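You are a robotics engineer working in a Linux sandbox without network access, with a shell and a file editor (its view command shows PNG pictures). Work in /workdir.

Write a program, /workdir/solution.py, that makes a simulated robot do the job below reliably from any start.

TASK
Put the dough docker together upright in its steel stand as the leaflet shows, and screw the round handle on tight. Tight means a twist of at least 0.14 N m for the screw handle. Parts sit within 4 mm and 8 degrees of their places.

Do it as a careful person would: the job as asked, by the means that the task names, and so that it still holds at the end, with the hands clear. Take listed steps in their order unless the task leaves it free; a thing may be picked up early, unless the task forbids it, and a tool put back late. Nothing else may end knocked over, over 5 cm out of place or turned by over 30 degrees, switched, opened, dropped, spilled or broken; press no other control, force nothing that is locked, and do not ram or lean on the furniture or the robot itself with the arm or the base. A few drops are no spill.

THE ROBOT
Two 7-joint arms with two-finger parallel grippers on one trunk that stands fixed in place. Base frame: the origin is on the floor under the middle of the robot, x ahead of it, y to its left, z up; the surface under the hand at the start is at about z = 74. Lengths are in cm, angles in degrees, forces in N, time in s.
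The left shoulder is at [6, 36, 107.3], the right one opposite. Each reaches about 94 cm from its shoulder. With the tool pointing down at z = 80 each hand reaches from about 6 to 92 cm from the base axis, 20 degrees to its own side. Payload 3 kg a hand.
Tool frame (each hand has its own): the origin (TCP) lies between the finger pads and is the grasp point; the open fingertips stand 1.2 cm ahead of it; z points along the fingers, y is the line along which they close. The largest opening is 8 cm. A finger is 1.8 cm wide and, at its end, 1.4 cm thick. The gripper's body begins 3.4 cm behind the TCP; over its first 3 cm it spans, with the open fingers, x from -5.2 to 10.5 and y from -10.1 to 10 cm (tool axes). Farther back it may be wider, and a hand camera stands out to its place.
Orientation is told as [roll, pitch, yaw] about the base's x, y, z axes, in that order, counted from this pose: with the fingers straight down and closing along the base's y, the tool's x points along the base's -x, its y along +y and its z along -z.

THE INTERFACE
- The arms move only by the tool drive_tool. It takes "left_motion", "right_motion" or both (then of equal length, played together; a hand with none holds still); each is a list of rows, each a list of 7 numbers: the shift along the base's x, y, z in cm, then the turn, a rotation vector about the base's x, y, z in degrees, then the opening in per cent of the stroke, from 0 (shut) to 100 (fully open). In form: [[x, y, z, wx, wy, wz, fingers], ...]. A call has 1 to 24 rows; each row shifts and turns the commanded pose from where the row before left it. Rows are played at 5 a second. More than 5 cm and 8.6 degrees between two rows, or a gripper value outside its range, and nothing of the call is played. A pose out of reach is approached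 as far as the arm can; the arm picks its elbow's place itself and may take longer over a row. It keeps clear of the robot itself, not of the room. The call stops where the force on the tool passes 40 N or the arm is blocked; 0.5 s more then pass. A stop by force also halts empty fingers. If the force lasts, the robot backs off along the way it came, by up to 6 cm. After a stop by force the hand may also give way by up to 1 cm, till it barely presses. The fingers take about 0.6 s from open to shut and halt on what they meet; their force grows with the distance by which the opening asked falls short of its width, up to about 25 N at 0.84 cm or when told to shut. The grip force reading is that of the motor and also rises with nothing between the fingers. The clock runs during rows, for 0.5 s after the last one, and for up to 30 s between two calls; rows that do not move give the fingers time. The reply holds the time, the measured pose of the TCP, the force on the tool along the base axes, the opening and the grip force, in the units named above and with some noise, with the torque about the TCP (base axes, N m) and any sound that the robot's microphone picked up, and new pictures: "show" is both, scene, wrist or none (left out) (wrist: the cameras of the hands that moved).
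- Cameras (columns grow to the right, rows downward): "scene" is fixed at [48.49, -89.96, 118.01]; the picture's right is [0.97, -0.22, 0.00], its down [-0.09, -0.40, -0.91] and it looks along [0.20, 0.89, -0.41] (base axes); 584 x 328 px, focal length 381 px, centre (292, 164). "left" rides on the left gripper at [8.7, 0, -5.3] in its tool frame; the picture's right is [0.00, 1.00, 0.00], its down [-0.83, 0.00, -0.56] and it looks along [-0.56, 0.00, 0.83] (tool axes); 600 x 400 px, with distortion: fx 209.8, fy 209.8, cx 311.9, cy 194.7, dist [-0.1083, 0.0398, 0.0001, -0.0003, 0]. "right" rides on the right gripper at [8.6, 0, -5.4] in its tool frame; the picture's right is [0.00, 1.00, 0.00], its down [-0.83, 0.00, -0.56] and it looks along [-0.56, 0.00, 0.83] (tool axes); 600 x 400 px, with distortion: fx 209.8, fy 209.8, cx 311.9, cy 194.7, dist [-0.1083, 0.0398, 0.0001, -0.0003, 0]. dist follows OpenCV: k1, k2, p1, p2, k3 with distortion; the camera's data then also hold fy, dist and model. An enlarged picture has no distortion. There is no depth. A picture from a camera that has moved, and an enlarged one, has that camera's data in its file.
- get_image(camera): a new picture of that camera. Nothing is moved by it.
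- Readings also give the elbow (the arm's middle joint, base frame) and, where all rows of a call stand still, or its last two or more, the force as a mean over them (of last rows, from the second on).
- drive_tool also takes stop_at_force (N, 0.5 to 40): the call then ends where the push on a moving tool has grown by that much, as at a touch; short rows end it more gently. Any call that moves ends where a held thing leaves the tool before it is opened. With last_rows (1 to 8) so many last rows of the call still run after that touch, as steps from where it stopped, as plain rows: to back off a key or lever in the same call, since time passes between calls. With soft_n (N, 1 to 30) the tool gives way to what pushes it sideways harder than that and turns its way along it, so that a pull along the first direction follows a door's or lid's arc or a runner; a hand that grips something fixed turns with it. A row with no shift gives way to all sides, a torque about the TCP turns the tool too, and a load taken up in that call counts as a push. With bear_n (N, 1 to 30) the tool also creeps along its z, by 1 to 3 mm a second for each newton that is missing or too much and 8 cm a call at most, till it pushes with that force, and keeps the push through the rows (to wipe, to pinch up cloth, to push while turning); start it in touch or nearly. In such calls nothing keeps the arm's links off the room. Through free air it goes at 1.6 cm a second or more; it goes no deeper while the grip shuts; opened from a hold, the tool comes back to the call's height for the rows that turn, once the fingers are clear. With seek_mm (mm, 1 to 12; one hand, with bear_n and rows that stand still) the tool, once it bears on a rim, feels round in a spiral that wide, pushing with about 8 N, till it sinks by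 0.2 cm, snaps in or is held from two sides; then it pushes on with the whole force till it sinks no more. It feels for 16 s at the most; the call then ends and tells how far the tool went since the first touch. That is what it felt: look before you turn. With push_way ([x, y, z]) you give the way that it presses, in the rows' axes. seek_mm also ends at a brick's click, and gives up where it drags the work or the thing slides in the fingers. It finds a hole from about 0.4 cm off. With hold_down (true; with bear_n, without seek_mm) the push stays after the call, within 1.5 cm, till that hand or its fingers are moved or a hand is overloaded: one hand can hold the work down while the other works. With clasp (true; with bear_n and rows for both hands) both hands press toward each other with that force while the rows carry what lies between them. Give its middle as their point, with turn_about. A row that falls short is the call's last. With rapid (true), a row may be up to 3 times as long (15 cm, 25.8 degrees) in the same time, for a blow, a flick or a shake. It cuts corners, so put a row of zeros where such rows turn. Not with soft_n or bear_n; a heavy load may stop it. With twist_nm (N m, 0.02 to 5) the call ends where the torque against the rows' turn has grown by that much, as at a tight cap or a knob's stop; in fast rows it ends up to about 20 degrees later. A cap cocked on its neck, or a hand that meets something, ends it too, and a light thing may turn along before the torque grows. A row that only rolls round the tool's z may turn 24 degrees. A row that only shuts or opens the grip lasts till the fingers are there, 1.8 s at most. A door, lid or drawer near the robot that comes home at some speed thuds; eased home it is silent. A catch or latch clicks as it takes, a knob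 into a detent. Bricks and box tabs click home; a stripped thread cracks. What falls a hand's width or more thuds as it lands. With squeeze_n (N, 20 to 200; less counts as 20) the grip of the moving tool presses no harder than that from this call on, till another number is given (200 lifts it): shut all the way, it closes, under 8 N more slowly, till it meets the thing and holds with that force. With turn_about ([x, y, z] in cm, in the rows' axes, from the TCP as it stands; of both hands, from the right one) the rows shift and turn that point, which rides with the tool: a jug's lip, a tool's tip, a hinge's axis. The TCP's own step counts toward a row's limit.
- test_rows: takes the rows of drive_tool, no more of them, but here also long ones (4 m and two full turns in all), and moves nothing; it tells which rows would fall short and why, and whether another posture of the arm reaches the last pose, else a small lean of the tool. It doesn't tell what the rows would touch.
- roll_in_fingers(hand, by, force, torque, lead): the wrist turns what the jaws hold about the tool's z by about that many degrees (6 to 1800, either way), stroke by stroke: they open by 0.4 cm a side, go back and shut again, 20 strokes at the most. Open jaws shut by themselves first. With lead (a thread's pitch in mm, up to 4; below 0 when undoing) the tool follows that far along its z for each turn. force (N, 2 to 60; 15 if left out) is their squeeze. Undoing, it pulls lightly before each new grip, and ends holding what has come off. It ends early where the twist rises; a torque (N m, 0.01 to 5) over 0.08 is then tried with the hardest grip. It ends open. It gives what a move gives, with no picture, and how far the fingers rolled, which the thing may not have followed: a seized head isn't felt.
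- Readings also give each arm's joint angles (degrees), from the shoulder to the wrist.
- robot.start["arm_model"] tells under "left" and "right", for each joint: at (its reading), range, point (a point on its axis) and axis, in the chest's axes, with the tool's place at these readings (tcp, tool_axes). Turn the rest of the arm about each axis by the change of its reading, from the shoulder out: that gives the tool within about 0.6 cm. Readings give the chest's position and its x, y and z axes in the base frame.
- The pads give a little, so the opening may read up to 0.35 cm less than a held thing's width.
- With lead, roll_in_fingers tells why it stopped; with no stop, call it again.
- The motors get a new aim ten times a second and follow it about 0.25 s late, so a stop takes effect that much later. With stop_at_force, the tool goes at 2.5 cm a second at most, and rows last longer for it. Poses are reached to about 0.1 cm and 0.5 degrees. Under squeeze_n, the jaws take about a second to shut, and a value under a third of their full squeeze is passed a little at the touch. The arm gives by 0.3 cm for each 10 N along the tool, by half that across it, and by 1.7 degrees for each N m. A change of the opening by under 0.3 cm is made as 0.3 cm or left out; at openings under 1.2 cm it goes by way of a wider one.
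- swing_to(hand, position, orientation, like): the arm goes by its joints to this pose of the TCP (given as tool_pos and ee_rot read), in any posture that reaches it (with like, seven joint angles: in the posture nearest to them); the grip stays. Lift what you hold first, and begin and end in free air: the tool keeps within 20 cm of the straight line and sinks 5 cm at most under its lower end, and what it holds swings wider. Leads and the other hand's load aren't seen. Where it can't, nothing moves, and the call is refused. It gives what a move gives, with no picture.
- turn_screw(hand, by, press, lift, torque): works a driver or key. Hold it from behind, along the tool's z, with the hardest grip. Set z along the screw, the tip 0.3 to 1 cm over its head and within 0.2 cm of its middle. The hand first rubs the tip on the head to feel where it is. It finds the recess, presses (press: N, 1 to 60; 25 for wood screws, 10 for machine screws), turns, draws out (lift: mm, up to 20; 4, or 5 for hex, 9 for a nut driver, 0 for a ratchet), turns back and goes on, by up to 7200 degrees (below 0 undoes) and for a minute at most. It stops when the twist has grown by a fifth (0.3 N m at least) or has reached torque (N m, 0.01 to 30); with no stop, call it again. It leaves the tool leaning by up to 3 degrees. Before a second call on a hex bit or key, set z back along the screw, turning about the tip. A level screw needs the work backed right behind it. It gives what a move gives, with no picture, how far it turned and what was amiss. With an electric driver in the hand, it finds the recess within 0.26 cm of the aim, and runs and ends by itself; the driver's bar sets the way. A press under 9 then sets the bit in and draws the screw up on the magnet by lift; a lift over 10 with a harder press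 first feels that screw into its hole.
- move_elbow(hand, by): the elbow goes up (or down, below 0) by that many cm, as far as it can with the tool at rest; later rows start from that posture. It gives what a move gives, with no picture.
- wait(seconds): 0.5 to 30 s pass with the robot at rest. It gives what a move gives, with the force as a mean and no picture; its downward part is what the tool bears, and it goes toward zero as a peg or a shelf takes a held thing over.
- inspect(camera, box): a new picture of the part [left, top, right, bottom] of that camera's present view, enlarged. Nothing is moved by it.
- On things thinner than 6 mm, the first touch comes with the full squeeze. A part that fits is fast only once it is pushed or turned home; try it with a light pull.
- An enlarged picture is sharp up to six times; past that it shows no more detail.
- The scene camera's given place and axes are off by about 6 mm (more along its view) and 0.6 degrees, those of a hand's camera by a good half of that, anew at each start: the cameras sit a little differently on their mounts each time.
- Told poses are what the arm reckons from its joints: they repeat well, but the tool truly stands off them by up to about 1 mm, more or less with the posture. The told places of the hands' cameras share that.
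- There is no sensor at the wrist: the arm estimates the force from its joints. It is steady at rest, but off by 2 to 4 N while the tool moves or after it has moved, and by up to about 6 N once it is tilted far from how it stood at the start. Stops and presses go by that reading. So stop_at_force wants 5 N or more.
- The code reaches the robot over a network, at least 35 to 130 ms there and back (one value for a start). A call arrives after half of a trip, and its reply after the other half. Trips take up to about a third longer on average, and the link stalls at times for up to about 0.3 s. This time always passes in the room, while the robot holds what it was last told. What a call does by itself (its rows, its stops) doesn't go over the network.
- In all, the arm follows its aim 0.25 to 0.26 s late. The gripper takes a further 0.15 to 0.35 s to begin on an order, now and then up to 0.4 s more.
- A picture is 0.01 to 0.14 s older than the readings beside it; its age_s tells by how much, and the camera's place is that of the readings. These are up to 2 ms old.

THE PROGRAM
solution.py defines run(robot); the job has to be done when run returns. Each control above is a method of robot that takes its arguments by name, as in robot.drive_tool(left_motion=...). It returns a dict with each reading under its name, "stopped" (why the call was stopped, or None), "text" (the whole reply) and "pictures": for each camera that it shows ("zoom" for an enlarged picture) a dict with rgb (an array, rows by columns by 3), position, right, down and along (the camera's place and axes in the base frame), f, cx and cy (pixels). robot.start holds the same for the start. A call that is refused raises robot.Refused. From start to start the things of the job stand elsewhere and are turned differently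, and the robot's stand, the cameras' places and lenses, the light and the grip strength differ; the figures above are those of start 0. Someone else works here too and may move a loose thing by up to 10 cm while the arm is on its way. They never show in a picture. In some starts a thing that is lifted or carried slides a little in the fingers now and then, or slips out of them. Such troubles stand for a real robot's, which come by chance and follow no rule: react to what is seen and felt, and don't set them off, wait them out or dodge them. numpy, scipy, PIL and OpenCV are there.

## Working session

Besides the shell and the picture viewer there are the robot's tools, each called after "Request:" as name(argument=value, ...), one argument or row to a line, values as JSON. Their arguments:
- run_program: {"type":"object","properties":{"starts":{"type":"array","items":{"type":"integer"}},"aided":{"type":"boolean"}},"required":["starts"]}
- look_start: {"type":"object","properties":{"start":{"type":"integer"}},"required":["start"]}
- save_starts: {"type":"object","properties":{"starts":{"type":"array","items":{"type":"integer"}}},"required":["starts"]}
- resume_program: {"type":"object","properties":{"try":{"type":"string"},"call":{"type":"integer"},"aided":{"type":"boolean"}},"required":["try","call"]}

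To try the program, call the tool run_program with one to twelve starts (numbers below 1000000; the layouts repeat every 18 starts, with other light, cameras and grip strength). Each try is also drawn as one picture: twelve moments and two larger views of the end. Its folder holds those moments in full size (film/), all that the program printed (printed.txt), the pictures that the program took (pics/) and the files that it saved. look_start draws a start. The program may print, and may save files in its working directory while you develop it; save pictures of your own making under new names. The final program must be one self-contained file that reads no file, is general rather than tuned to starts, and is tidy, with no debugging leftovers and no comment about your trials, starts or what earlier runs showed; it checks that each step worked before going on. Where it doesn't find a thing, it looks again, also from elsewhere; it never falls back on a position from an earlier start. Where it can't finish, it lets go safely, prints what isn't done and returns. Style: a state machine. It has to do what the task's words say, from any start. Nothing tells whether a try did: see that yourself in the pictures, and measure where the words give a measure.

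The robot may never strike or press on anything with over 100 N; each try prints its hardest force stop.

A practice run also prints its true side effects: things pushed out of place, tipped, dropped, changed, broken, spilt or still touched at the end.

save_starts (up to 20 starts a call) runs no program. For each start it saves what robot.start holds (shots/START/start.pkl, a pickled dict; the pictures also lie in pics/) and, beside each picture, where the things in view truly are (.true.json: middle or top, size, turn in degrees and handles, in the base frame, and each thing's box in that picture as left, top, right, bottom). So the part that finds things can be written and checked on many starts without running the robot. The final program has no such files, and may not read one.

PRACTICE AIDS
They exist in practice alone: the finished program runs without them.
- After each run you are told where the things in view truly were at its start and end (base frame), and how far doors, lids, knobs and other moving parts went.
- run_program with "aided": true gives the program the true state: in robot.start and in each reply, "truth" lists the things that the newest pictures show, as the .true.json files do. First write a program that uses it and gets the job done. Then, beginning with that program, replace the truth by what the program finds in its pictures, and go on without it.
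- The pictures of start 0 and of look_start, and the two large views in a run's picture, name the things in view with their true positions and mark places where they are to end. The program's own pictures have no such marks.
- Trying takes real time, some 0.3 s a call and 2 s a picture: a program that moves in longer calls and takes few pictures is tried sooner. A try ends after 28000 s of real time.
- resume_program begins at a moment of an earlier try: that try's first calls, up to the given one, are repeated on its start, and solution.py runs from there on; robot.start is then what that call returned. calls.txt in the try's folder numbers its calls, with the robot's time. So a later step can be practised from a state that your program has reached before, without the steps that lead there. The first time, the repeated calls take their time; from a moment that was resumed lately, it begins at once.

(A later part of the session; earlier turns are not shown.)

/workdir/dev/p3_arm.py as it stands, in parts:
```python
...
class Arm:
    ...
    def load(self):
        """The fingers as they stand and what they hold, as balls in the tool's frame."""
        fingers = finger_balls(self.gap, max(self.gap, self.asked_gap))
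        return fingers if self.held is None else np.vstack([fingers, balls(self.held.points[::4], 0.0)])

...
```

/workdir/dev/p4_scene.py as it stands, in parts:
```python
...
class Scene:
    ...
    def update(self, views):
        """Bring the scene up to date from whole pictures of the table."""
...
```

```bash
cd /workdir && cat dev/p2_models.py dev/p5_find.py
```

```text
# ---------------------------------------------------------------- the things of the job


class Solid:
    """An upright prism on a rounded rectangle; with no half sides it is a cylinder."""

    def __init__(self, radius, low, high, half=(0, 0), at=(0, 0)):
        self.radius, self.low, self.high, self.half, self.at = radius, low, high, np.array(half), np.array(at)
        ring = circle(radius, 0, 48) @ turn(Z * 3.75)
        ring[:, :2] += np.sign(ring[:, :2]) * half + at
        self.points = np.vstack([ring + Z * low, ring + Z * high])

    def distance(self, points):
        side = np.linalg.norm(np.maximum(np.abs(points[..., :2] - self.at) - self.half, 0), axis=-1) - self.radius
        up = np.maximum(self.low - points[..., 2], points[..., 2] - self.high)
        return np.hypot(np.maximum(side, 0), np.maximum(up, 0)) + np.minimum(np.maximum(side, up), 0)

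    def rim(self, side):
        """The edge of its top (1) or bottom (-1) face."""
        return self.points[np.r_[0:48, 0] + 48 * (side > 0)], side * Z, False

    def rims(self):
        return [self.rim(1), self.rim(-1)]


class Kind:
    """A sort of thing: the room it takes, how it looks and, for a part, how it is held.

    A part's z runs up the axle. width lies between the jaws, grips are the places along z where it may
    be held, azimuths the ways round z, and it fits in its place at every multiple of period.
    """

    def __init__(self, name, solids, shape, width=0.0, grips=(0.0,), azimuths=np.arange(0, 360, 7.5), period=15):
        self.name, self.solids, self.shape = name, solids, shape
        self.width, self.grips, self.azimuths, self.period = width, grips, azimuths, period
        self.points = np.vstack([solid.points for solid in solids])
        self.low, self.high = self.points[:, 2].min(), self.points[:, 2].max()
        self.radius = apart(self.points, (0, 0)).max()
        self.mark = Z * (solids[-1].low + solids[-1].high) / 2  # the middle of what is seen best from afar

    def distance(self, points):
        return np.min([solid.distance(points) for solid in self.solids], axis=0)


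def ring_kind(name, colour, radius):
    body, bore = Solid(radius, -0.5, 0.5), Solid(0.54, -0.5, 0.5)
    return Kind(name, [body], Shape(colour, [body.points], body.rims() + bore.rims()), width=2 * radius)


def pin_wheel_kind():
    boss, hub, bore = Solid(1.09, -0.7, 0.7), Solid(1.8, -0.4, 0.4), Solid(0.53, -0.7, 0.7)
    pin = lathe((0.36, 1.6), (0.36, 2.075), (0.2, 2.67), (0.12, 2.75), count=12) @ turn(Y * 90).T
    shape = Shape("grey", [boss.points, hub.points] + [pin @ turn(Z * a).T for a in range(0, 360, 30)],
                  boss.rims() + hub.rims() + bore.rims())
    solids = [boss, Solid(2.2, -0.38, 0.38), Solid(2.75, -0.15, 0.15)]
    return Kind("pin wheel", solids, shape, width=5.4, azimuths=np.arange(15.0, 360, 30), period=30)


def handle_kind():
    """Its steel ferrule is at the lower end."""
    ferrule, bore = Solid(1.24, -3.5, -3.0), Solid(0.42, -3.5, -2.0)
    grip, cap = Solid(1.22, -3.0, 3.0), Solid(0.89, 3.0, 3.5)
    seam = grip.rim(-1)[0][::-1]
    shape = Shape("black", [np.vstack([grip.points, cap.points])],
                  [ferrule.rim(-1), bore.rim(-1), cap.rim(1), (seam, unit(seam * [1, 1, 0]), True)], [ferrule.points])
    return Kind("handle", [ferrule, cap, grip], shape, width=2.4, grips=(1.9, 0.0, -1.5, -2.5))


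def axle_kind():
    """Its frame lies at the tip of the thread."""
    solids = [Solid(0.4, -1.4, 0), Solid(0.5, -12, -1.4), Solid(1.3, -12.6, -12), Solid(0.3, -19.6, -12.6, half=(0.6, 0.9))]
    return Kind("axle", solids, axle_shape(-19.6), width=1.0, grips=(-3.0,), period=180)


def axle_shape(lowest):
    """The axle from its tip down to where it is hidden."""
    collar, thread = Solid(1.3, -12.6, -12), lathe((0.4, -1.4), (0.4, -0.1), (0.3, 0))
    rod = Solid(0.5, max(lowest, -12), -1.4).points
    if lowest > -12.1:
        return Shape("any", [thread, rod], [Solid(0.3, -1, 0).rim(1)])
    grip = np.vstack([Solid(radius, z, -12.6, half=(0.6, 0.9)).points for radius, z in ((0.3, lowest + 0.15), (0.15, lowest))])
    return Shape("black", [grip], [collar.rim(1)], plain=[collar.points, rod, thread])


def board_kind(name, length, pegs, extras=()):
    plate = Solid(1.3, 0, 1.2, half=(length / 2 - 1.3, 8.7))
    solids = [plate, *extras] + [Solid(0.4, 1.2, 2.0, at=peg) for peg in pegs]
    return Kind(name, solids, Shape("green", [solid.points for solid in (plate, *extras)], [plate.rim(1)]))


def stand_kind():
    disc, boss = Solid(7.0, 0, 2.0), Solid(2.6, 2.0, 5.2)
    return Kind("stand", [disc, boss], Shape("grey", [disc.points, boss.points], [disc.rim(1), boss.rim(1)]))


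def leaflet_kind():
    """Its frame lies in the middle of the sheet's foot, with x up the sheet."""
    sheet = Solid(0.1, -12, -0.25, half=(15.0, 20.9), at=(15.1, 0))
    return Kind("leaflet", [sheet], Shape("grey", [block((0.2, 30.25), (-21, 21), (0,))]))


def pads_shape(gap):
    """The edges of the two black finger pads, in the tool's frame."""
    seams = np.array([[[0.861, 0.945, 0.8], [0.871, 0.94, -0.45]], [[0.7, 0.8, -0.534], [-0.7, 0.8, -0.535]],
                      [[0.86, 0.1, 1.014], [0.86, 0.7, 1.029]], [[-0.84, 0.6, -0.517], [-0.84, 0.05, -0.503]]])
    seams = seams + Y * gap / 2
    return Shape("dark", lines=[(line, unit(X - Z), True) for line in (*seams, *(seams * [1, -1, 1])[:, ::-1])])


GUIDE, SPACER = ring_kind("guide wheel", "red", 2.6), ring_kind("spacer", "blue", 1.1)
PIN_WHEEL, HANDLE, AXLE = pin_wheel_kind(), handle_kind(), axle_kind()
STAND, LEAFLET = stand_kind(), leaflet_kind()
HOLDER = Solid(0.05, 1.2, 4.2, half=(1.85, 2.15), at=(7, 5.5))
AXLE_BOARD = board_kind("axle board", 23, [(0, -4), (0, 1.5), (0, 7), (-7.5, -4), (-7.5, 5.5)],
                        [HOLDER, Solid(1.7, 1.2, 2.8, at=(7, -3.5))])
PIN_BOARD = board_kind("pin wheel board", 21, [(4, -5), (4, 4), (-6, 4), (-6, -5)])
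SOCKET = Shape("any", lines=[Solid(2.57, 2, 5.2).rim(1), Solid(0.01, 1, 5.2, half=(0.94, 1.24)).rim(1)])
STANDING_AXLE = axle_shape(-15.4)
TABLE = 74.0
SOCKET_FLOOR = 1.0  # over the table
LEAFLET_LEAN = 61.1  # from the level
COLLAR_TOP, THREAD = -12.0, 1.4  # along the axle

# The leaflet's steps, from the stand up.
ORDER = [AXLE, GUIDE, PIN_WHEEL, SPACER, PIN_WHEEL, SPACER, PIN_WHEEL, SPACER, PIN_WHEEL, GUIDE, HANDLE]


class Thing:
    """A thing in the room, and the views in which it was measured."""

    def __init__(self, kind, place):
        self.kind, self.place, self.views = kind, place, []

    @property
    def middle(self):
        return carry(self.place, self.kind.mark)

    @property
    def points(self):
        return carry(self.place, self.kind.points)

    @property
    def bodies(self):
        return [carry(self.place, solid.points) for solid in self.kind.solids]

    def distance(self, points):
        return self.kind.distance(carry(inverse(self.place), points))


# ---------------------------------------------------------------- finding things

CELL = 0.4
GRID = block(np.arange(26, 104, CELL), np.arange(-76, 76, CELL), (0,)).reshape(195, 380, 3)


def wood_tone(views):
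    """The colour of the table top in these views."""
    samples = []
    for view in views:
        pixels = view.project(GRID[20:130:3, 60:-60:3].reshape(-1, 3) + Z * TABLE)
        logs = view.read(view.logs, pixels[view.inside(pixels)])
        samples.append(np.c_[logs[:, 0] - logs[:, 1], logs[:, 2] - logs[:, 1], logs.mean(1)])
    samples = np.vstack(samples)
    red, blue = samples[:, 0], samples[:, 1]
    return tuple(np.median(samples[(red - blue > 0.4) & (red > 0.05) & (red < 0.55)], axis=0))


class Plan:
    """The table as seen from above, pieced together from several views."""

    def __init__(self, views, screens=()):
        self.views = views
        self.masks = [cv2.dilate(view.paint([body for body in screens if view.local(body)[:, 2].min() > 1],
                                            view.hidden.copy()), np.ones((5, 5), np.uint8)) for view in views]

    def show(self, colour, height):
        """How well each cell shows a colour at that height; cells that no view has seen give 0."""
        points, total, weights = GRID + Z * height, 0.0, 0.004
        for view, mask in zip(self.views, self.masks):
            pixels, ray = view.project(points), view.camera[:3, 3] - points
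            weight = view.inside(pixels) * (view.read(mask, pixels) == 0) * unit(ray)[..., 2] ** 4
            total, weights = total + weight * view.read(view.colour(colour), pixels), weights + weight
        return (total / weights).astype(np.float32)


def match(image, inner, outer, weight=1.0):
    """For each cell, the image's mean in one region round it less that in another; regions are tests of (x, y)."""
    x, y = np.mgrid[-64:65, -64:65] * CELL
    kernel = inner(x, y) / np.sum(inner(x, y)) - weight * outer(x, y) / np.sum(outer(x, y))
    return cv2.filter2D(image, -1, kernel.astype(np.float32), borderType=cv2.BORDER_CONSTANT)


def band(near, far):
    return lambda x, y: (np.hypot(x, y) >= near) & (np.hypot(x, y) < far)


def peaks(image, least, spacing, height):
    """The places where an image peaks, the highest first."""
    cells = np.argwhere((image == ndimage.maximum_filter(image, int(spacing / CELL) | 1)) & (image > least))
    found = []
    for i, j in sorted(cells, key=lambda cell: -image[tuple(cell)]):
        if all(apart(GRID[i, j], other) > spacing for other in found):
            found.append(GRID[i, j] + Z * height)
    return found


def fit_standing(kind, views, guesses):
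    """Fit a thing that stands level on the table to the views that show it largest."""
    best, most = None, 0.3
    for guess in guesses:
        thing = Thing(kind, guess)
        shown = [len(kind.shape.edges(guess, view, 900)[0]) for view in views]
        sights = [(views[i], kind.shape) for i in np.argsort(shown)[-3:] if shown[i] > 0.4 * max(shown)]
        thing.place, score = fit(sights, guess, [1.5, 1.5, 0.01, 0.05, 0.05, 3], reaches=(10, 8, 5, 4, 3), search=1.2)
        thing.score = score
        if score > most:
            best, most = thing, score
    return best


def find_stand(views):
    likeness = match(Plan(views).show("grey", TABLE + 2), band(0, 6.5), band(8, 9.5))
    return fit_standing(STAND, views, [level(spot) for spot in peaks(likeness, 0.3, 10, TABLE)[:2]])


def find_leaflet(views):
    likeness = match(Plan(views).show("pale", TABLE), lambda x, y: (x > 0) & (x < 3) & (np.abs(y) < 21),
                     lambda x, y: (x > -2) & (x < 1) & (np.abs(y) < 25) & ((x < 0) | (np.abs(y) > 22.5)))
    guesses = [frame(spot, turn(Z * yaw) @ turn(-Y * LEAFLET_LEAN))
               for spot in peaks(likeness, 0.3, 10, TABLE)[:1] for yaw in (-4, 0, 4)]
    return fit_standing(LEAFLET, views, guesses)


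def find_boards(views):
    """The two boards, the one with the axle's holder first."""
    green = cv2.morphologyEx(np.uint8(Plan(views).show("green", TABLE + 1.2) > 0.5), cv2.MORPH_OPEN, np.ones((3, 3)))
    labels, count = ndimage.label(green)
    guesses = []
    for label in 1 + np.argsort(ndimage.sum(green, labels, range(1, count + 1)))[::-1][:2]:
        (x, y), sides, yaw = cv2.minAreaRect(GRID[labels == label][:, :2].astype(np.float32))
        if min(sides) > 15:
            guesses.append(level((x, y, TABLE), wrap(yaw, 90)))
    pairs = [[fit_standing(kind, views, [guess]) for kind, guess in zip((AXLE_BOARD, PIN_BOARD), order)]
             for order in itertools.permutations(guesses, 2)]
    return max((pair for pair in pairs if all(pair)), key=lambda pair: sum(board.score for board in pair), default=[])


def find_table_top(views):
    """How far each cell lies inside the edge of the wooden top."""
    wood = cv2.morphologyEx(np.uint8(Plan(views).show("wood", TABLE) > 0.6), cv2.MORPH_OPEN, np.ones((9, 9)))
    labels, count = ndimage.label(wood)
    cells = np.argwhere(labels == 1 + np.argmax(ndimage.sum(wood, labels, range(1, count + 1))))
    top = cv2.fillConvexPoly(np.zeros_like(wood), cv2.convexHull(np.int32(cells[:, ::-1])), 1)
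    return ndimage.distance_transform_edt(np.pad(top, 1))[1:-1, 1:-1] * CELL


def find_loose(plan, top):
    """Where parts seem to lie within a mask of cells, by their colour and size."""
    height = TABLE + 1.6
    red, blue, pale, black = (plan.show(colour, height) * top for colour in ("red", "blue", "pale", "black"))
    likeness = {GUIDE: match(red, band(0.6, 2.2), band(4, 5), 0.5),
                SPACER: match(blue, band(0, 1.1), band(2.5, 3.5), 0.5),
                PIN_WHEEL: match(pale, band(0, 2.2), band(3.6, 4.8)),
                HANDLE: match(black, band(0, 1.4), band(4.4, 5.6), 1.5)}
    likeness[HANDLE] = cv2.GaussianBlur(np.maximum(likeness[HANDLE], 0), (0, 0), 1.0 / CELL) * 2
    likeness[AXLE] = likeness[HANDLE]
    return [Thing(kind, frame(spot, turn(Y * 90 * (kind is AXLE))) @ frame(-kind.mark)) for kind, image in likeness.items()
            for spot in peaks(image, 0.3, max(1.7 * kind.radius, 5 * (kind.low < -3)), height)[:ORDER.count(kind) + 3]]


def resting_turns(kind):
    """The ways in which a part may lie, as rough rotations."""
    def tipped(slant, count, period=360):
        return [turn(Z * a) @ turn(Y * slant) for a in np.arange(count) * period / count]

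    if kind is HANDLE:
        return tipped(90, 36) + [np.eye(3)]
    if kind is AXLE:
        return [lying @ turn(Z * a) for lying in tipped(92, 24) for a in (0, 90)]
    if kind is PIN_WHEEL:
        return [turn_onto(Z, lean[:, 2]) @ turn(Z * a) for lean in [np.eye(3)] + tipped(25, 5) for a in (0, 10, 20)]
    return [np.eye(3)] + tipped(45 if kind is SPACER else 25, 6) + tipped(90, 4, 180)


def fit_part(kind, views, guesses, spread, search=0.0):
    """The best of the fits of a part from several guesses: (frame, score)."""
    standing = kind is AXLE and guesses[0][2, 2] > 0.9
    sights = [(view, STANDING_AXLE if standing else kind.shape) for view in views]
    rough = sorted((fit(sights, guess, spread, reaches=(18, 12, 8, 5), search=search) for guess in guesses),
                   key=lambda result: -result[1])
    place, score = max((fit(sights, place, spread, reaches=(8, 5, 4, 3)) for place, _ in rough[:3]),
                       key=lambda result: result[1])
    if kind not in (HANDLE, AXLE) and place[2, 2] < 0:
        place = place @ frame(rotation=turn(X * 180))
    return place, score


def fit_resting(kind, views, middle):
    """Fit a part that lies anyhow near a point: (frame, score)."""
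    best = None, -1
    spread = (1, 1, 1, 4, 4, 8) if kind in (HANDLE, AXLE) else (1, 1, 1, 15, 15, 15)
    for _ in range(4):
        guesses = [frame(middle, axes) @ frame(-kind.mark) for axes in resting_turns(kind)]
        found = fit_part(kind, views, guesses, spread, search=1.3)
        if kind is HANDLE:
            found = fit_part(kind, views, either_way(found[0]), spread)
        if found[1] < best[1] + 0.01:
            break
        best, middle = found, carry(found[0], kind.mark)
    return best


def either_way(place):
    """Guesses for the handle, whose two ends look much alike."""
    return [place @ frame(Z * slide, turn(X * flip)) for slide in (0, -0.5, 0.5) for flip in (0, 180)]
```

```bash
cd /workdir && cat lg.sh; for s in 36 39 41 47; do echo == $s; grep -n "Setback" runs/016_start$s/log.txt | cut -c1-150; done; W=230 ./lg.sh 016_start36 105 125
```

```text
#!/bin/bash
# lg.sh run [from] [to]  compact log
f=$( (ls -d runs/$1 2>/dev/null || ls -d runs/$1*) | head -1)/log.txt
grep -vE "None \['stops so far[^']*'\]$" $f | grep -vE 'STATE (choose|aim|lower|verify|pick)' | awk -v a=${2:-0} -v b=${3:-99999} '{n=substr($1,2)+0} n>=a && n<=b' | sed -e 's/  */ /g' | cut -c1-${W:-190}
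== 36
== 39
== 41
== 47
[114 t125] inhand#18 guide wheel [113] [-0.02 0.04 1.16] moved [-0.03 0.04 0.09] [ 0.31 0.34 -1.09] scores [0.93 0.93 0.35 0.41] gap 4.96
[114 t125] mouth#19 [110, 112] [69.45 -8.45 94.56] axis [ 0. -0.01 1. ] tilt 0.4 yaw -0.1 score 0.73
[115 t128] drive_tool right {} pos [64.76, 0.7, 98.87] [0.0, 30.2, 61.6] F [-1.0, 0.7, -1.5] T [0.04, -0.25, -0.04] gap 4.96 | None ['right hand out of reach, approached as far as the arm can: row 6 (row 6: the arm is stretched; s
[116 t128] drive_tool right {} pos [64.74, 0.55, 98.79] [0.2, 30.1, 60.5] F [-1.9, 0.2, -2.1] T [0.05, -0.43, -0.08] gap 4.96 | None ['right hand out of reach, approached as far as the arm can: row 1 (row 1: the arm is stretched; 
[117 t129] drive_tool right {} pos [64.69, 0.31, 98.86] [0.2, 30.1, 58.6] F [-1.2, 0.7, -1.2] T [-0.01, -0.26, -0.07] gap 4.96 | None ['right hand out of reach, approached as far as the arm can: row 1 (row 1: the arm is stretched;
[118 t130] drive_tool right {} pos [64.69, -0.05, 98.73] [0.2, 30.0, 55.9] F [-2.0, 0.6, -1.9] T [0.0, -0.34, 0.04] gap 4.96 | None ['right hand out of reach, approached as far as the arm can: row 1 (row 1: the arm is stretched; s
[118 t130] SETBACK the right arm fell short of its pose
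[118 t130] STATE recover 1
[119 t131] drive_tool right {} pos [64.49, -0.18, 99.95] [0.3, 30.0, 55.9] F [-0.6, 0.6, -2.1] T [-0.04, -0.15, 0.1] gap 4.96 | None ['right hand out of reach, approached as far as the arm can: row 1 (row 1: the arm is stretched; 
[120 t132] drive_tool right {} pos [64.49, -0.21, 100.38] [0.2, 29.9, 55.9] F [-0.9, 0.3, -1.7] T [-0.04, -0.2, 0.04] gap 4.96 | None ['right hand out of reach, approached as far as the arm can: row 1 (row 1: the arm is stretched;
[121 t133] drive_tool right {} pos [64.46, -0.22, 100.79] [0.1, 29.8, 55.9] F [-1.4, -0.6, -1.8] T [0.03, -0.29, -0.1] gap 4.96 | None ['right hand out of reach, approached as far as the arm can: row 1 (row 1: the arm is stretched
[122 t134] drive_tool right {} pos [64.38, -0.27, 101.23] [0.1, 29.8, 55.9] F [-0.8, -0.6, -2.7] T [0.0, -0.18, -0.01] gap 4.96 | None ['right hand out of reach, approached as far as the arm can: row 1 (row 1: the arm is stretched
[122 t134] SETBACK the right arm fell short of its pose
[122 t134] STATE recover 1
[122 t134] STATE survey 1
```

```bash
cd /workdir && cat dev/harness.py; python3 - <<'E'
import pickle
d=pickle.load(open('shots/0/start.pkl','rb'))
import numpy as np
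for s in ('left','right'):
    m=d['arm_model'][s]
    for k,v in m.items(): print(s,k,np.round(v,3).tolist())
E
```

```text
# ================= development harness (never in the final file) =================
import pickle as _pk, time as _tm, os as _os, copy as _cp, traceback as _tb
np.set_printoptions(precision=2, suppress=True, linewidth=200)
_REC = []; _FITS = []; _STATE = {'n': 0, 'time': 0, 'pics': 0}
def say(*a):
    with open('log.txt', 'a') as f: print(f"[{_STATE['n']} t{_STATE['time']:.0f}]", *a, file=f)
class _Proxy:
    def __init__(s, r): s._r = r; s.start = r.start; s.Refused = r.Refused
    def __getattr__(s, name):
        def call(**kw):
            try: r = getattr(s._r, name)(**kw)
            except s._r.Refused as e:
                say('   REFUSED', name, e); _REC.append((name, kw, e)); _STATE['n'] += 1; raise
            _STATE['n'] += 1; _STATE['time'] = r.get('time', _STATE['time']); _REC.append((name, kw, r))
            if r.get('pictures'): _STATE['pics'] += 1
            if r.get('pictures'): r = dict(r); _REC[-1] = (name, kw, r)
            ex = [l for l in r['text'].split('\n') if l and not l.startswith(('left_', 'right_', 'chest', 'time')) and 'joints allow' not in l and 'stops so far' not in l]
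            if name not in ('inspect', 'get_image'):
                h = kw.get('hand') or ('left' if 'left_motion' in kw else 'right')
                opt = {k: v for k, v in kw.items() if not k.endswith('motion')}
                if ex or r['stopped'] or set(opt) - {'stop_at_force'}:
                    say('   ', name, h, opt, 'pos', r.get(h + '_tool_pos'), r.get(h + '_ee_rot'), 'F', r.get(h + '_force'), 'T', r.get(h + '_ft_torque'), 'gap', r.get(h + '_finger_gap'), '|', r['stopped'], ex)
            return r
        return call
def _desc(f): return f"{f[:3,3]} axis {f[:3,2]} tilt {angle(f[:3,2],Z):.1f} yaw {heading(f[:,0]):.1f}"
_fp = fit_part
def fit_part(kind, views, guesses, *a, **k):
    t = _tm.time(); r = _fp(kind, views, guesses, *a, **k)
    if _FITS and _FITS[-1][1] == [v.idx for v in views] and abs(_FITS[-1][3] - r[1]) < .015: return r
    _FITS.append((kind.name, [v.idx for v in views], r[0], r[1]))
    say(f'  fit#{len(_FITS)-1}', kind.name, [v.idx for v in views], _desc(r[0]), f'score {r[1]:.2f} ({_tm.time()-t:.1f}s)'); return r
_look = Arm.look
_VIEWS = {}
def _look2(s, *a, **k):
    v = _look(s, *a, **k); v.idx = len(_REC) - 1; _VIEWS[v.idx] = dict(camera=v.camera, tool=v.tool, tone=v.tone, hidden=np.packbits(v.hidden), side=s.side, gap=s.gap); return v
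Arm.look = _look2
_cal = Arm.calibrate
def _cal2(s):
    r = _cal(s); say('  calib', s.side, s.correction[:3, 3], turn_vector(s.correction[:3, :3]), f'score {r:.2f}'); return r
Arm.calibrate = _cal2
_fit = fit; _LAST = []
def fit(sights, *a, **k):
    r = _fit(sights, *a, **k); _LAST.append((sights, r)); del _LAST[:-12]; return r
_mih = Job.measure_in_hand
def _mih2(s, arm):
    b = arm.held.place; del _LAST[:]
    try: return _mih(s, arm)
    finally:
        sc = [r[1] for _, r in _LAST]; v = _LAST[0][0][0][0]; p = arm.held.place
        _FITS.append((arm.held.kind.name, [v.idx], v.tool @ p, max(sc), v.tool @ b))
        say(f'  inhand#{len(_FITS)-1}', arm.held.kind.name, [v.idx], p[:3, 3], 'moved', p[:3, 3] - b[:3, 3], turn_vector(p[:3, :3] @ b[:3, :3].T), 'scores', np.array(sc)[[0, 2, 4, 6][:len(sc) // 2 + 1]], 'gap', arm.gap)
Job.measure_in_hand = _mih2
_fm = Scene.find_mouth
def _fm2(s, views):
    del _LAST[:]
    try: return _fm(s, views)
    finally:
        if _LAST:
            p, sc = max((r for _, r in _LAST), key=lambda r: r[1]); _FITS.append(('tip' if s.built else 'socket', [v.idx for v in views], p, sc))
            say(f'  mouth#{len(_FITS)-1}', [v.idx for v in views], _desc(p), f'score {sc:.2f}')
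Scene.find_mouth = _fm2
_up = Scene.update
def _up2(s, views):
    try: _up(s, views)
    finally:
        say('  views', [v.idx for v in views], 'tones', np.array([a.tone for a in s.arms]).ravel())
        say('  fixtures', '; '.join(f"{t.kind.name} {t.place[:2,3]} {heading(t.place[:,1])-90:.1f} {getattr(t,'score',0):.2f}" for t in s.fixtures))
        say('  loose', '; '.join(f"{t.kind.name} {t.middle[:2]}" for t in s.loose))
Scene.update = _up2
_pp = Scene.plan_pick
def _pp2(s, part, *a):
    t = _tm.time(); r = _pp(s, part, *a)
    say('  plan', part.kind.name, r.arm and f'{r.arm.side} {r.pose} held {r.held[:3, 3]} tau {angle(-Z, r.held[:3, 2]):.0f} gap {r.gap:.1f} cost {r.cost:.1f}', f'without {[o.kind.name for w in a for o in w]} ({_tm.time()-t:.1f}s)'); return r
Scene.plan_pick = _pp2
def _snapshot(job):
    memo = {id(job.robot): None}
    for a in job.arms: memo[id(a.readings)] = None; memo[id(a.lens)] = {k: (v if k != 'rgb' else np.zeros((400, 600, 0))) for k, v in a.lens.items()}
    things = job.scene.loose + ([job.part] if job.part else [])
    for t in things:
        for v in t.views: v.maps = {}
    job = _cp.copy(job); job.grasp = None; job.retry = job.retry.__func__
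    for k in _KINDS: memo[id(k)] = k.name
    j = _cp.deepcopy(job, memo)
    def plain(o):
        if isinstance(o, (Job, Arm, Scene, Thing, View)):
            if id(o) not in seen:
                seen[id(o)] = d = {'__c': type(o).__name__}; d.update({k: plain(v) for k, v in o.__dict__.items()})
                if 'logs' in d: d['logs'] = d['logs'].astype(np.float16)
            return seen[id(o)]
        if isinstance(o, Grasp): return None
        if isinstance(o, (list, tuple)): return type(o)(plain(v) for v in o)
        if callable(o): return o.__name__
        return o
    seen = {}
    return plain(j)
_KINDS = [GUIDE, SPACER, PIN_WHEEL, HANDLE, AXLE, STAND, LEAFLET, AXLE_BOARD, PIN_BOARD]
def _restore(d, robot, readings):
    seen = {}
    def make(o):
        if isinstance(o, dict) and '__c' in o:
            if id(o) not in seen:
                seen[id(o)] = x = object.__new__(globals()[o['__c']]); x.__dict__.update({k: make(v) for k, v in o.items() if k != '__c'})
                if isinstance(x, Thing): x.kind = next(k for k in _KINDS if k.name == x.kind)
                if isinstance(x, View): x.logs = x.logs.astype(np.float32)
                if isinstance(x, (Arm, Job)): x.robot = robot
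                if isinstance(x, Arm): x.readings = dict(readings)
            return seen[id(o)]
        if isinstance(o, (list, tuple)): return type(o)(make(v) for v in o)
        return o
    j = make(d); j.retry = getattr(j, j.retry); return j
def _wrap_state(name):
    f = getattr(Job, name)
    def g(s):
        say('STATE', name, len(s.scene.built))
        if name in ('choose', 'aim', 'screw', 'recover', 'set_down') and SAVE:
            _pk.dump((name, _snapshot(s), {k: v for k, v in s.arms[0].readings.items() if k != 'pictures'}), open(f"ck_{_STATE['n']:04d}.pkl", 'wb'))
        if STOP_AT and STOP_AT(s, name): return None
        try: return f(s)
        except Setback as e: say('SETBACK', e); raise
    g.__name__ = name; setattr(Job, name, g)
for _n in 'calibrate survey measure choose pick aim lower verify set_down screw tighten inspect recover give_up finish'.split():
    if hasattr(Job, _n): _wrap_state(_n)
SAVE = True; STOP_AT = None; RESUME = None; SCRIPT = None
def run(robot):
    proxy = _Proxy(robot)
    try:
        if RESUME:
            name, d, _ = _pk.load(open(RESUME, 'rb')); _STATE['n'] = int(RESUME[-8:-4]); job = _restore(d, proxy, robot.start)
            (SCRIPT or (lambda j: j.run(getattr(j, name))))(job)
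        else:
            job = Job(proxy); (SCRIPT or (lambda j: j.run(j.calibrate)))(job)
    except Exception:
        say(_tb.format_exc()); print(_tb.format_exc()[-700:])
    finally:
        _pk.dump(dict(start=robot.start, rec=[(n, k, r if isinstance(r, dict) else str(r)) for n, k, r in _REC], fits=_FITS, views=_VIEWS), open('rec.pkl', 'wb'))
left at [9.2, 0.82, 5.17, 126.33, -0.06, 52.7, 14.48]
left range [[-164.0, 164.0], [-99.0, 99.0], [-164.0, 164.0], [6.0, 174.0], [-164.0, 164.0], [-33.0, 179.0], [-209.0, 119.0]]
left point [[6.0, 36.0, 0.0], [6.0, 36.0, 0.0], [6.45, 35.93, 31.6], [14.44, 33.88, 31.48], [48.91, 25.03, 14.86], [48.91, 25.03, 14.86], [57.46, 22.83, 4.19]]
left axis [[0.0, 0.0, -1.0], [0.16, 0.987, 0.0], [-0.014, 0.002, -1.0], [0.248, 0.969, -0.001], [-0.772, 0.198, 0.604], [0.249, 0.969, -0.0], [-0.002, 0.001, 1.0]]Traceback (most recent call last):
  File "<stdin>", line 6, in <module>
    return _wrapfunc(a, 'round', decimals=decimals, out=out)
    return _wrapit(obj, method, *args, **kwds)
    result = getattr(arr, method)(*args, **kwds)
numpy._core._exceptions._UFuncOutputCastingError: Cannot cast ufunc 'multiply' output from dtype('float64') to dtype('bool') with casting rule 'same_kind'
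```

```bash
cd /workdir && cat > dev/oor.py <<'E'
import pickle,sys,glob,re
import numpy as np
np.set_printoptions(precision=1,suppress=True,linewidth=220)
for run in sys.argv[1:]:
    d=pickle.load(open(f'/workdir/runs/{run}/rec.pkl','rb'))
    last=None
    for i,(n,k,r) in enumerate(d['rec']):
        if not isinstance(r,dict): continue
        t=[l for l in r['text'].split('\n') if 'out of reach' in l]
        if t:
            h='left' if 'left_motion' in k else 'right'
            if last is None or i-last>1:
                p=d['rec'][i-1][2]
                print(run,i+1,h,'\n   from',p[h+'_tool_pos'],p[h+'_ee_rot'],p[h+'_joint angles'],'\n   to  ',r[h+'_tool_pos'],r[h+'_ee_rot'],r[h+'_joint angles'],r[h+'_elbow'],'\n   rows sum',np.sum(k[h+'_motion'],0)[:6],len(k[h+'_motion']),'\n   ',t[0][:420])
            last=i
E
python3 dev/oor.py 016_start36 016_start39 2>&1 | head -60; for s in 36 39 41 47; do echo == $s; grep  "SETBACK" runs/016_start$s/log.txt | cut -c1-100; done
```

```text
Traceback (most recent call last):
  File "/workdir/dev/oor.py", line 14, in <module>
    print(run,i+1,h,'\n   from',p[h+'_tool_pos'],p[h+'_ee_rot'],p[h+'_joint angles'],'\n   to  ',r[h+'_tool_pos'],r[h+'_ee_rot'],r[h+'_joint angles'],r[h+'_elbow'],'\n   rows sum',np.sum(k[h+'_motion'],0)[:6],len(k[h+'_motion']),'\n   ',t[0][:420])
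                                ~^^^^^^^^^^^^^^^
KeyError: 'right_tool_pos'
== 36
[118 t130] SETBACK the right arm fell short of its pose
[122 t134] SETBACK the right arm fell short of its pose
[153 t169] SETBACK the right arm fell short of its pose
[157 t172] SETBACK the right arm fell short of its pose
[269 t321] SETBACK the left arm fell short of its pose
[273 t324] SETBACK the left arm fell short of its pose
[277 t327] SETBACK the left arm fell short of its pose
[340 t414] SETBACK the left arm fell short of its pose
[348 t421] SETBACK the left arm fell short of its pose
[373 t454] SETBACK the left arm fell short of its pose
[379 t460] SETBACK the left arm fell short of its pose
[385 t464] SETBACK the left arm fell short of its pose
[414 t505] SETBACK the left arm fell short of its pose
[420 t510] SETBACK the left arm fell short of its pose
[426 t515] SETBACK the left arm fell short of its pose
[451 t547] SETBACK the left arm fell short of its pose
[458 t554] SETBACK the left arm fell short of its pose
== 39
[255 t325] SETBACK the left arm fell short of its pose
[259 t328] SETBACK the left arm fell short of its pose
[263 t332] SETBACK the left arm fell short of its pose
== 41
[162 t183] SETBACK the pin wheel is not where it was
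[242 t278] SETBACK the pin wheel slipped out of the fingers
[273 t318] SETBACK the pin wheel slipped out of the fingers
[303 t353] SETBACK the left arm fell short of its pose
[331 t384] SETBACK the left arm fell short of its pose
[335 t386] SETBACK the left arm fell short of its pose
[363 t419] SETBACK the left arm fell short of its pose
[391 t451] SETBACK the left arm fell short of its pose
[423 t488] SETBACK the left arm fell short of its pose
[427 t491] SETBACK the left arm fell short of its pose
[451 t517] SETBACK the left arm fell short of its pose
[455 t520] SETBACK the left arm fell short of its pose
== 47
[144 t175] SETBACK the spacer is not where it was
[170 t204] SETBACK the spacer is not where it was
[196 t233] SETBACK the spacer is not where it was
[226 t271] SETBACK the spacer is not where it was
[264 t314] SETBACK the right arm fell short of its pose
[268 t317] SETBACK the right arm fell short of its pose
[290 t352] SETBACK the right arm fell short of its pose
[294 t355] SETBACK the right arm fell short of its pose
[298 t358] SETBACK the right arm fell short of its pose
[322 t392] SETBACK the right arm fell short of its pose
[326 t396] SETBACK the right arm fell short of its pose
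[330 t399] SETBACK the right arm fell short of its pose
```

```bash
cd /workdir && cat > dev/oor.py <<'E'
import pickle,sys,glob,re
import numpy as np
np.set_printoptions(precision=1,suppress=True,linewidth=220)
for run in sys.argv[1:]:
    d=pickle.load(open(f'/workdir/runs/{run}/rec.pkl','rb'))
    last=None; p=dict(d['start'])
    for i,(n,k,r) in enumerate(d['rec']):
        if not isinstance(r,dict): continue
        t=[l for l in r['text'].split('\n') if 'out of reach' in l]
        if t:
            h='left' if 'left_motion' in k else 'right'
            if last is None or i-last>1:
                print(run,i+1,h,'\n   from',p[h+'_tool_pos'],p[h+'_ee_rot'],p[h+'_joint angles'],'\n   to  ',r[h+'_tool_pos'],r[h+'_ee_rot'],r[h+'_joint angles'],r[h+'_elbow'],'\n   rows sum',np.sum(k[h+'_motion'],0)[:6],len(k[h+'_motion']),'\n   ',t[0][55:480])
            last=i
        p.update(r)
E
python3 dev/oor.py 016_start36 016_start39 2>&1 | head -50
```

```text
016_start36 115 right 
   from [62.88, 4.46, 99.05] [0.5, 30.1, 103.8] [31.3, 43.0, 17.6, 68.4, -36.7, 89.3, -50.7] 
   to   [64.76, 0.7, 98.87] [0.0, 30.2, 61.6] [33.6, 65.8, 10.8, 24.9, -22.9, 117.1, -26.5] [31.88, -16.91, 112.79] 
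   rows sum [   6.9  -13.4   -0.7   -0.1   -0.3 -151.1] 20 
    an: row 6 (row 6: the arm is stretched; short by 0.6 cm and 6.0 degrees)
016_start36 150 right 
   from [76.46, -21.26, 99.08] [0.0, 29.6, -47.6] [4.7, 52.3, 0.8, 50.3, 22.7, 95.9, 51.5] 
   to   [75.53, -19.94, 98.95] [-0.1, 29.6, -32.5] [6.1, 67.0, 3.2, 23.4, 17.0, 112.0, 43.7] [38.12, -32.11, 112.09] 
   rows sum [ -7.2  13.4  -0.6   0.1   0.2 150.5] 20 
    an: row 3 (row 3: the arm is stretched; short by 0.6 cm and 6.0 degrees)
016_start36 266 left 
   from [68.56, 22.21, 81.46] [0.1, -9.8, -144.0] [139.2, -67.9, -115.0, 96.1, -57.8, 66.3, -103.0] 
   to   [73.89, 0.38, 95.67] [-0.4, -9.8, -68.0] [163.9, -80.8, -91.5, 69.9, -78.1, 82.4, -14.4] [38.3, 36.8, 112.1] 
   rows sum [  6.9 -28.2  17.9   0.2   0.6  98.4] 14 
    n: row 11 (row 11: joint 1 at its end (1 is at the shoulder); short by 2.0 cm and 6.0 degrees)
016_start36 337 left 
   from [59.39, -1.42, 99.41] [-0.1, 19.8, -165.1] [153.7, -62.1, -92.4, 105.7, -83.5, 81.7, -85.5] 
   to   [59.83, -6.9, 99.4] [-0.1, 19.9, -165.7] [163.7, -68.1, -91.9, 96.4, -88.2, 87.3, -85.6] [36.59, 36.29, 118.8] 
   rows sum [  1.4 -17.6   0.    0.    0.    0. ] 5 
    n: row 2 (row 2: joint 1 at its end (1 is at the shoulder); short by 3.3 cm and 0.0 degrees)
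016_start36 345 left 
   from [56.75, -3.36, 99.31] [0.2, 20.1, -165.2] [155.2, -65.6, -89.5, 107.6, -86.5, 85.6, -81.9] 
   to   [57.89, -7.64, 99.35] [0.2, 20.1, -165.3] [163.8, -66.7, -92.0, 98.7, -87.3, 86.8, -82.8] [36.3, 36.21, 119.51] 
   rows sum [  4.1 -15.7   0.    0.    0.    0. ] 5 
    n: row 2 (row 2: joint 1 at its end (1 is at the shoulder); short by 3.7 cm and 0.0 degrees)
016_start36 370 left 
   from [59.42, -1.32, 99.3] [0.3, 19.7, -164.9] [153.2, -68.8, -88.4, 105.9, -88.9, 87.0, -85.0] 
   to   [59.87, -6.95, 99.28] [0.3, 19.8, -165.3] [163.6, -69.5, -90.9, 96.5, -89.5, 88.1, -85.2] [36.8, 36.51, 118.19] 
   rows sum [  1.4 -17.6   0.    0.    0.    0. ] 5 
    n: row 2 (row 2: joint 1 at its end (1 is at the shoulder); short by 3.2 cm and 0.0 degrees)
016_start36 376 left 
   from [59.95, -6.87, 104.31] [0.4, 19.8, -165.3] [163.8, -61.5, -91.7, 93.9, -81.6, 86.9, -87.8] 
   to   [59.95, -6.86, 104.29] [0.4, 19.8, -165.3] [163.8, -61.6, -91.7, 93.9, -81.6, 86.9, -87.8] [35.1, 35.9, 122.12] 
   rows sum [ -9.8   4.9 -26.1   0.2   0.1 120.4] 19 
    n: row 1 (row 1: joint 1 at its end (1 is at the shoulder); short by 1.6 cm and 8.0 degrees)
016_start36 382 left 
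   from [56.77, -3.34, 99.36] [-0.3, 20.2, -165.2] [155.5, -64.2, -90.3, 107.3, -85.5, 85.0, -81.9] 
   to   [57.8, -7.54, 99.33] [-0.3, 20.3, -165.3] [163.9, -66.2, -92.4, 98.8, -86.9, 86.9, -82.6] [36.2, 36.09, 119.82] 
   rows sum [  4.1 -15.7   0.    0.    0.    0. ] 5 
    n: row 2 (row 2: joint 1 at its end (1 is at the shoulder); short by 3.8 cm and 0.0 degrees)
016_start36 411 left 
   from [59.43, -1.51, 99.27] [0.3, 20.1, -165.5] [153.7, -73.1, -86.0, 105.9, -92.6, 90.5, -85.4] 
   to   [59.97, -7.02, 99.43] [0.7, 20.2, -165.1] [163.6, -72.6, -88.6, 96.5, -92.7, 90.5, -85.0] [37.19, 36.6, 116.91] 
   rows sum [  1.4 -17.6   0.    0.    0.    0. ] 5 
    n: row 2 (row 2: joint 1 at its end (1 is at the shoulder); short by 3.3 cm and 0.0 degrees)
016_start36 417 left 
   from [59.96, -6.9, 104.36] [0.7, 20.2, -164.6] [163.8, -64.6, -89.2, 93.9, -84.8, 89.4, -86.8] 
   to   [59.95, -6.9, 104.36] [0.8, 20.2, -164.6] [163.8, -64.6, -89.2, 94.0, -84.8, 89.4, -86.8] [35.71, 36.0, 120.99] 
   rows sum [-10.    5.  -26.1  -0.1   0.5 120.3] 19 
    n: row 1 (row 1: joint 1 at its end (1 is at the shoulder); short by 1.6 cm and 8.0 degrees)
```

```bash
cd /workdir && cat > dev/jt.py <<'E'
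import pickle,sys
import numpy as np
np.set_printoptions(precision=0,suppress=True,linewidth=220)
run,h,a,b=sys.argv[1],sys.argv[2],int(sys.argv[3]),int(sys.argv[4])
d=pickle.load(open(f'/workdir/runs/{run}/rec.pkl','rb'))
last=np.zeros(7)
for i,(n,k,r) in enumerate(d['rec']):
    if a<=i+1<=b and isinstance(r,dict) and h+'_joint angles' in r:
        q=np.array(r[h+'_joint angles'])
        if np.abs(q-last).max()>6:
            print(i+1,n[:5],np.array(r[h+'_tool_pos']),np.array(r[h+'_ee_rot']),q,np.array(r[h+'_elbow']),len(k.get(h+'_motion',[]))); last=q
E
python3 dev/jt.py 016_start36 left 0 280; python3 dev/oor.py 016_start39 016_start41 016_start47 | grep -vE "rows sum" | cut -c1-160 | head -48
```

```text
1 drive [ 54.  28. 107.] [0. 0. 0.] [  6. -11.   4. 130.   1.  60.   9.] [  8.  35. 140.] 0
2 drive [ 42.  36. 102.] [ 0. -0.  0.] [  2. -30.  -2. 156.  -1.  54.   1.] [ -3.  37. 139.] 5
16 drive [ 66.  36. 102.] [0. 0. 0.] [  2.  12.  -2. 111.   1.  57.  -0.] [ 20.  36. 137.] 7
18 drive [ 66.  10. 102.] [ 0. -0.  0.] [18. 21.  6. 98. -3. 61. 25.] [ 24.  29. 134.] 7
20 drive [ 46.  12. 102.] [ 0. -0.  0.] [ 21. -10.  10. 138.   2.  52.  29.] [  8.  34. 140.] 6
22 drive [ 42.  36. 102.] [-0. -0. -0.] [  7. -30.  -8. 156.  -5.  54.   4.] [ -3.  38. 139.] 7
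44 drive [67. 27. 99.] [ -0.   0. -20.] [ 13.  17.  -5. 108.   2.  55. -13.] [ 23.  33. 135.] 7
46 drive [62. -3. 99.] [ -0.   0. -20.] [34. 28.  2. 92. -1. 60. 15.] [ 24.  24. 131.] 8
48 drive [69.  4. 99.] [ -0.   0. -16.] [27. 32. -0. 86.  0. 63. 10.] [ 27.  25. 130.] 4
50 drive [82. 32. 99.] [ -0.   0. -16.] [  6.  46.  -4.  60.   3.  73. -15.] [ 34.  34. 123.] 8
52 drive [78. 40. 99.] [ -0.   0. -13.] [  1.  36.  -6.  79.   4.  66. -18.] [ 31.  36. 128.] 4
54 drive [57. 18. 99.] [  0.   0. -13.] [ 18.   5.   2. 125.  -0.  50.   7.] [ 16.  32. 138.] 8
56 drive [43. 12. 99.] [  0.  -0. -16.] [ 25. -12.   9. 145.   2.  47.  15.] [  7.  34. 140.] 5
58 drive [63. 40. 99.] [  0.   0. -16.] [  6.  10. -10. 119.   2.  52. -22.] [ 20.  36. 137.] 9
60 drive [ 42.  36. 102.] [ 0. -0. -0.] [  8. -30.  -8. 156.  -5.  54.   4.] [ -3.  39. 139.] 6
124 drive [ 36.  48. 102.] [-0. -0. -0.] [ -3. -40. -19. 162. -14.  58. -11.] [ -8.  38. 136.] 4
126 drive [ 58.  54. 102.] [-0.  0. -0.] [  4.   4. -24. 122.   2.  55. -21.] [ 16.  39. 138.] 7
128 drive [ 70.  24. 102.] [0. 0. 0.] [ 19.  20. -10.  99.   4.  61.   8.] [ 24.  31. 134.] 9
130 drive [ 56.   2. 102.] [ 0. -0.  0.] [ 34.  12.  -0. 110.   0.  57.  34.] [ 18.  28. 136.] 7
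132 drive [ 38.  18. 102.] [-0. -0.  0.] [ 34. -29.  -5. 155.  -3.  53.  32.] [ -0.  41. 139.] 7
134 drive [ 42.  36. 102.] [-0.  0.  0.] [ 21. -32. -22. 156. -14.  55.  11.] [ -3.  43. 138.] 6
174 drive [69. 13. 81.] [   0.  -10. -149.] [  28.   44.  -10.   92.   19.   52. -143.] [ 31.  24. 124.] 21
182 drive [75. -6. 99.] [  0. -10. -46.] [ 45.  54. -27.  53.  26.  67. -24.] [ 30.  18. 120.] 15
184 drive [ 70. -15.  99.] [  0. -10. -45.] [ 53.  56. -29.  52.  27.  68. -16.] [ 28.  14. 119.] 4
187 drive [69. -8. 99.] [  0.  -9. -45.] [ 55.  45. -30.  71.  26.  60. -22.] [ 25.  16. 124.] 3
190 drive [69. -9. 92.] [  1. -10. -46.] [ 54.  49. -27.  75.  27.  52. -24.] [ 26.  15. 122.] 3
194 drive [ 42.  36. 102.] [ 0. -0. -0.] [ 44. -41. -44. 155. -32.  61.  25.] [ -2.  51. 135.] 13
216 drive [78. 15. 81.] [  1. -11. -64.] [ 36.  56. -28.  78.  42.  47. -72.] [ 33.  21. 119.] 13
223 drive [75. -6. 99.] [ -1. -10. -45.] [ 48.  56. -34.  53.  34.  69. -26.] [ 30.  17. 119.] 8
225 drive [ 70. -15.  99.] [ -1. -10. -45.] [ 56.  57. -36.  52.  34.  69. -19.] [ 27.  14. 119.] 4
228 drive [69. -9. 99.] [  0. -10. -45.] [ 60.  47. -38.  72.  33.  60. -26.] [ 24.  15. 124.] 3
232 drive [69. -9. 92.] [  0. -10. -45.] [ 60.  52. -36.  75.  36.  54. -28.] [ 25.  14. 122.] 3
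236 drive [ 42.  36. 102.] [-0. -0.  0.] [ 51. -45. -49. 154. -36.  64.  29.] [ -1.  54. 134.] 13
258 drive [68. 22. 81.] [   0.  -10. -144.] [ 139.  -68. -116.   96.  -57.   66. -103.] [ 34.  50. 116.] 20
266 drive [74.  0. 96.] [ -0. -10. -68.] [164. -81. -92.  70. -78.  82. -14.] [ 38.  37. 112.] 14
278 drive [50. -2. 78.] [ -0. -10. 165.] [ 156.  -84. -103.  106.  -79.   80. -115.] [ 38.  41. 109.] 21
016_start39 252 left 
   from [64.66, 30.78, 80.19] [0.0, -9.7, -108.8] [136.0, -47.1, -132.1, 113.9, -38.0, 41.5, -83.3] 
   to   [73.67, -0.06, 96.77] [0.0, -9.8, -55.2] [163.8, -80.3, -90.5, 71.3, -80.6, 82.9, 0.1] [38.21, 36.79, 112.6] 
    n: row 10 (row 10: joint 1 at its end (1 is at the shoulder); short by 2.5 cm and 4.0 degrees)
016_start41 300 left 
   from [67.44, 21.31, 98.9] [-0.2, 0.1, -25.2] [136.5, -40.5, -111.4, 103.0, -41.1, 66.3, 13.4] 
   to   [60.1, -5.43, 98.87] [0.0, -0.1, -25.2] [163.6, -72.2, -90.6, 87.4, -72.2, 90.2, 45.7] [37.18, 36.61, 116.9] 
    n: row 7 (row 7: joint 1 at its end (1 is at the shoulder); short by 1.7 cm and 0.0 degrees)
016_start41 328 left 
   from [67.17, 21.88, 99.02] [-0.3, 0.0, -24.8] [129.7, -72.4, -86.7, 101.0, -71.9, 89.7, 26.3] 
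   to   [59.88, -5.68, 99.04] [-0.1, 0.0, -24.7] [163.8, -69.8, -92.5, 87.5, -69.7, 88.4, 45.9] [36.9, 36.39, 117.89] 
    n: row 7 (row 7: joint 1 at its end (1 is at the shoulder); short by 1.0 cm and 0.0 degrees)
016_start41 360 left 
   from [67.21, 21.79, 98.93] [0.0, 0.5, -25.2] [130.3, -72.9, -86.5, 100.4, -72.3, 90.7, 26.1] 
   to   [59.99, -5.42, 98.95] [0.1, 0.4, -25.1] [163.8, -71.6, -91.0, 87.1, -71.4, 90.4, 45.6] [37.08, 36.49, 117.09] 
    n: row 7 (row 7: joint 1 at its end (1 is at the shoulder); short by 1.4 cm and 0.0 degrees)
016_start41 388 left 
   from [67.26, 21.74, 99.01] [-0.2, -0.4, -24.9] [129.8, -73.2, -86.2, 101.0, -72.8, 89.9, 26.5] 
   to   [59.93, -5.62, 98.95] [-0.2, -0.4, -24.8] [163.5, -71.5, -91.1, 87.8, -71.6, 89.3, 46.2] [37.1, 36.6, 117.18] 
    n: row 7 (row 7: joint 1 at its end (1 is at the shoulder); short by 1.1 cm and 0.0 degrees)
016_start41 420 left 
   from [67.42, 21.8, 99.0] [-0.2, -0.1, -24.9] [130.1, -73.8, -85.9, 100.5, -73.2, 90.7, 26.4] 
   to   [60.15, -5.59, 99.04] [-0.1, -0.3, -24.8] [163.8, -73.2, -89.6, 87.1, -73.3, 90.9, 46.3] [37.31, 36.49, 116.49] 
    n: row 7 (row 7: joint 1 at its end (1 is at the shoulder); short by 1.1 cm and 0.0 degrees)
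016_start41 448 left 
   from [67.23, 21.82, 98.91] [0.0, 0.2, -25.0] [130.1, -73.8, -85.9, 100.6, -73.3, 91.0, 26.5] 
   to   [59.95, -5.56, 98.97] [0.1, 0.1, -24.8] [163.8, -71.4, -91.2, 87.3, -71.3, 89.9, 46.1] [37.08, 36.41, 117.21] 
    n: row 7 (row 7: joint 1 at its end (1 is at the shoulder); short by 1.2 cm and 0.0 degrees)
016_start47 261 right 
   from [74.43, -6.62, 99.02] [-0.3, 0.3, 29.8] [163.5, -74.4, -93.5, 65.6, -74.5, 93.7, 19.3] 
   to   [74.33, -6.37, 99.05] [-0.2, 0.2, 29.7] [163.6, -75.9, -91.4, 65.5, -76.7, 94.9, 19.8] [37.81, -36.69, 114.79] 
    an: row 1 (row 1: joint 1 at its end (1 is at the shoulder); short by 3.6 cm and 0.0 degrees)
016_start47 287 right 
   from [52.06, 3.91, 80.05] [-0.4, -0.7, 38.5] [157.4, -80.4, -103.9, 107.7, -85.6, 73.8, 44.9] 
   to   [65.54, 2.46, 96.79] [0.1, -0.5, 32.1] [163.6, -76.4, -90.9, 80.8, -76.7, 90.8, 32.4] [37.8, -36.8, 114.59] 
    an: row 7 (row 7: joint 1 at its end (1 is at the shoulder); short by 0.8 cm and 0.0 degrees)
016_start47 319 right 
   from [52.0, 3.99, 80.05] [-0.9, -0.3, 38.8] [159.1, -75.8, -106.9, 107.4, -81.7, 70.4, 44.3] 
   to   [65.12, 2.52, 96.55] [-0.5, -0.1, 32.0] [163.6, -77.2, -90.1, 81.4, -77.8, 91.9, 33.2] [37.9, -36.79, 114.31] 
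    an: row 7 (row 7: joint 1 at its end (1 is at the shoulder); short by 1.3 cm and 1.0 degrees)
```

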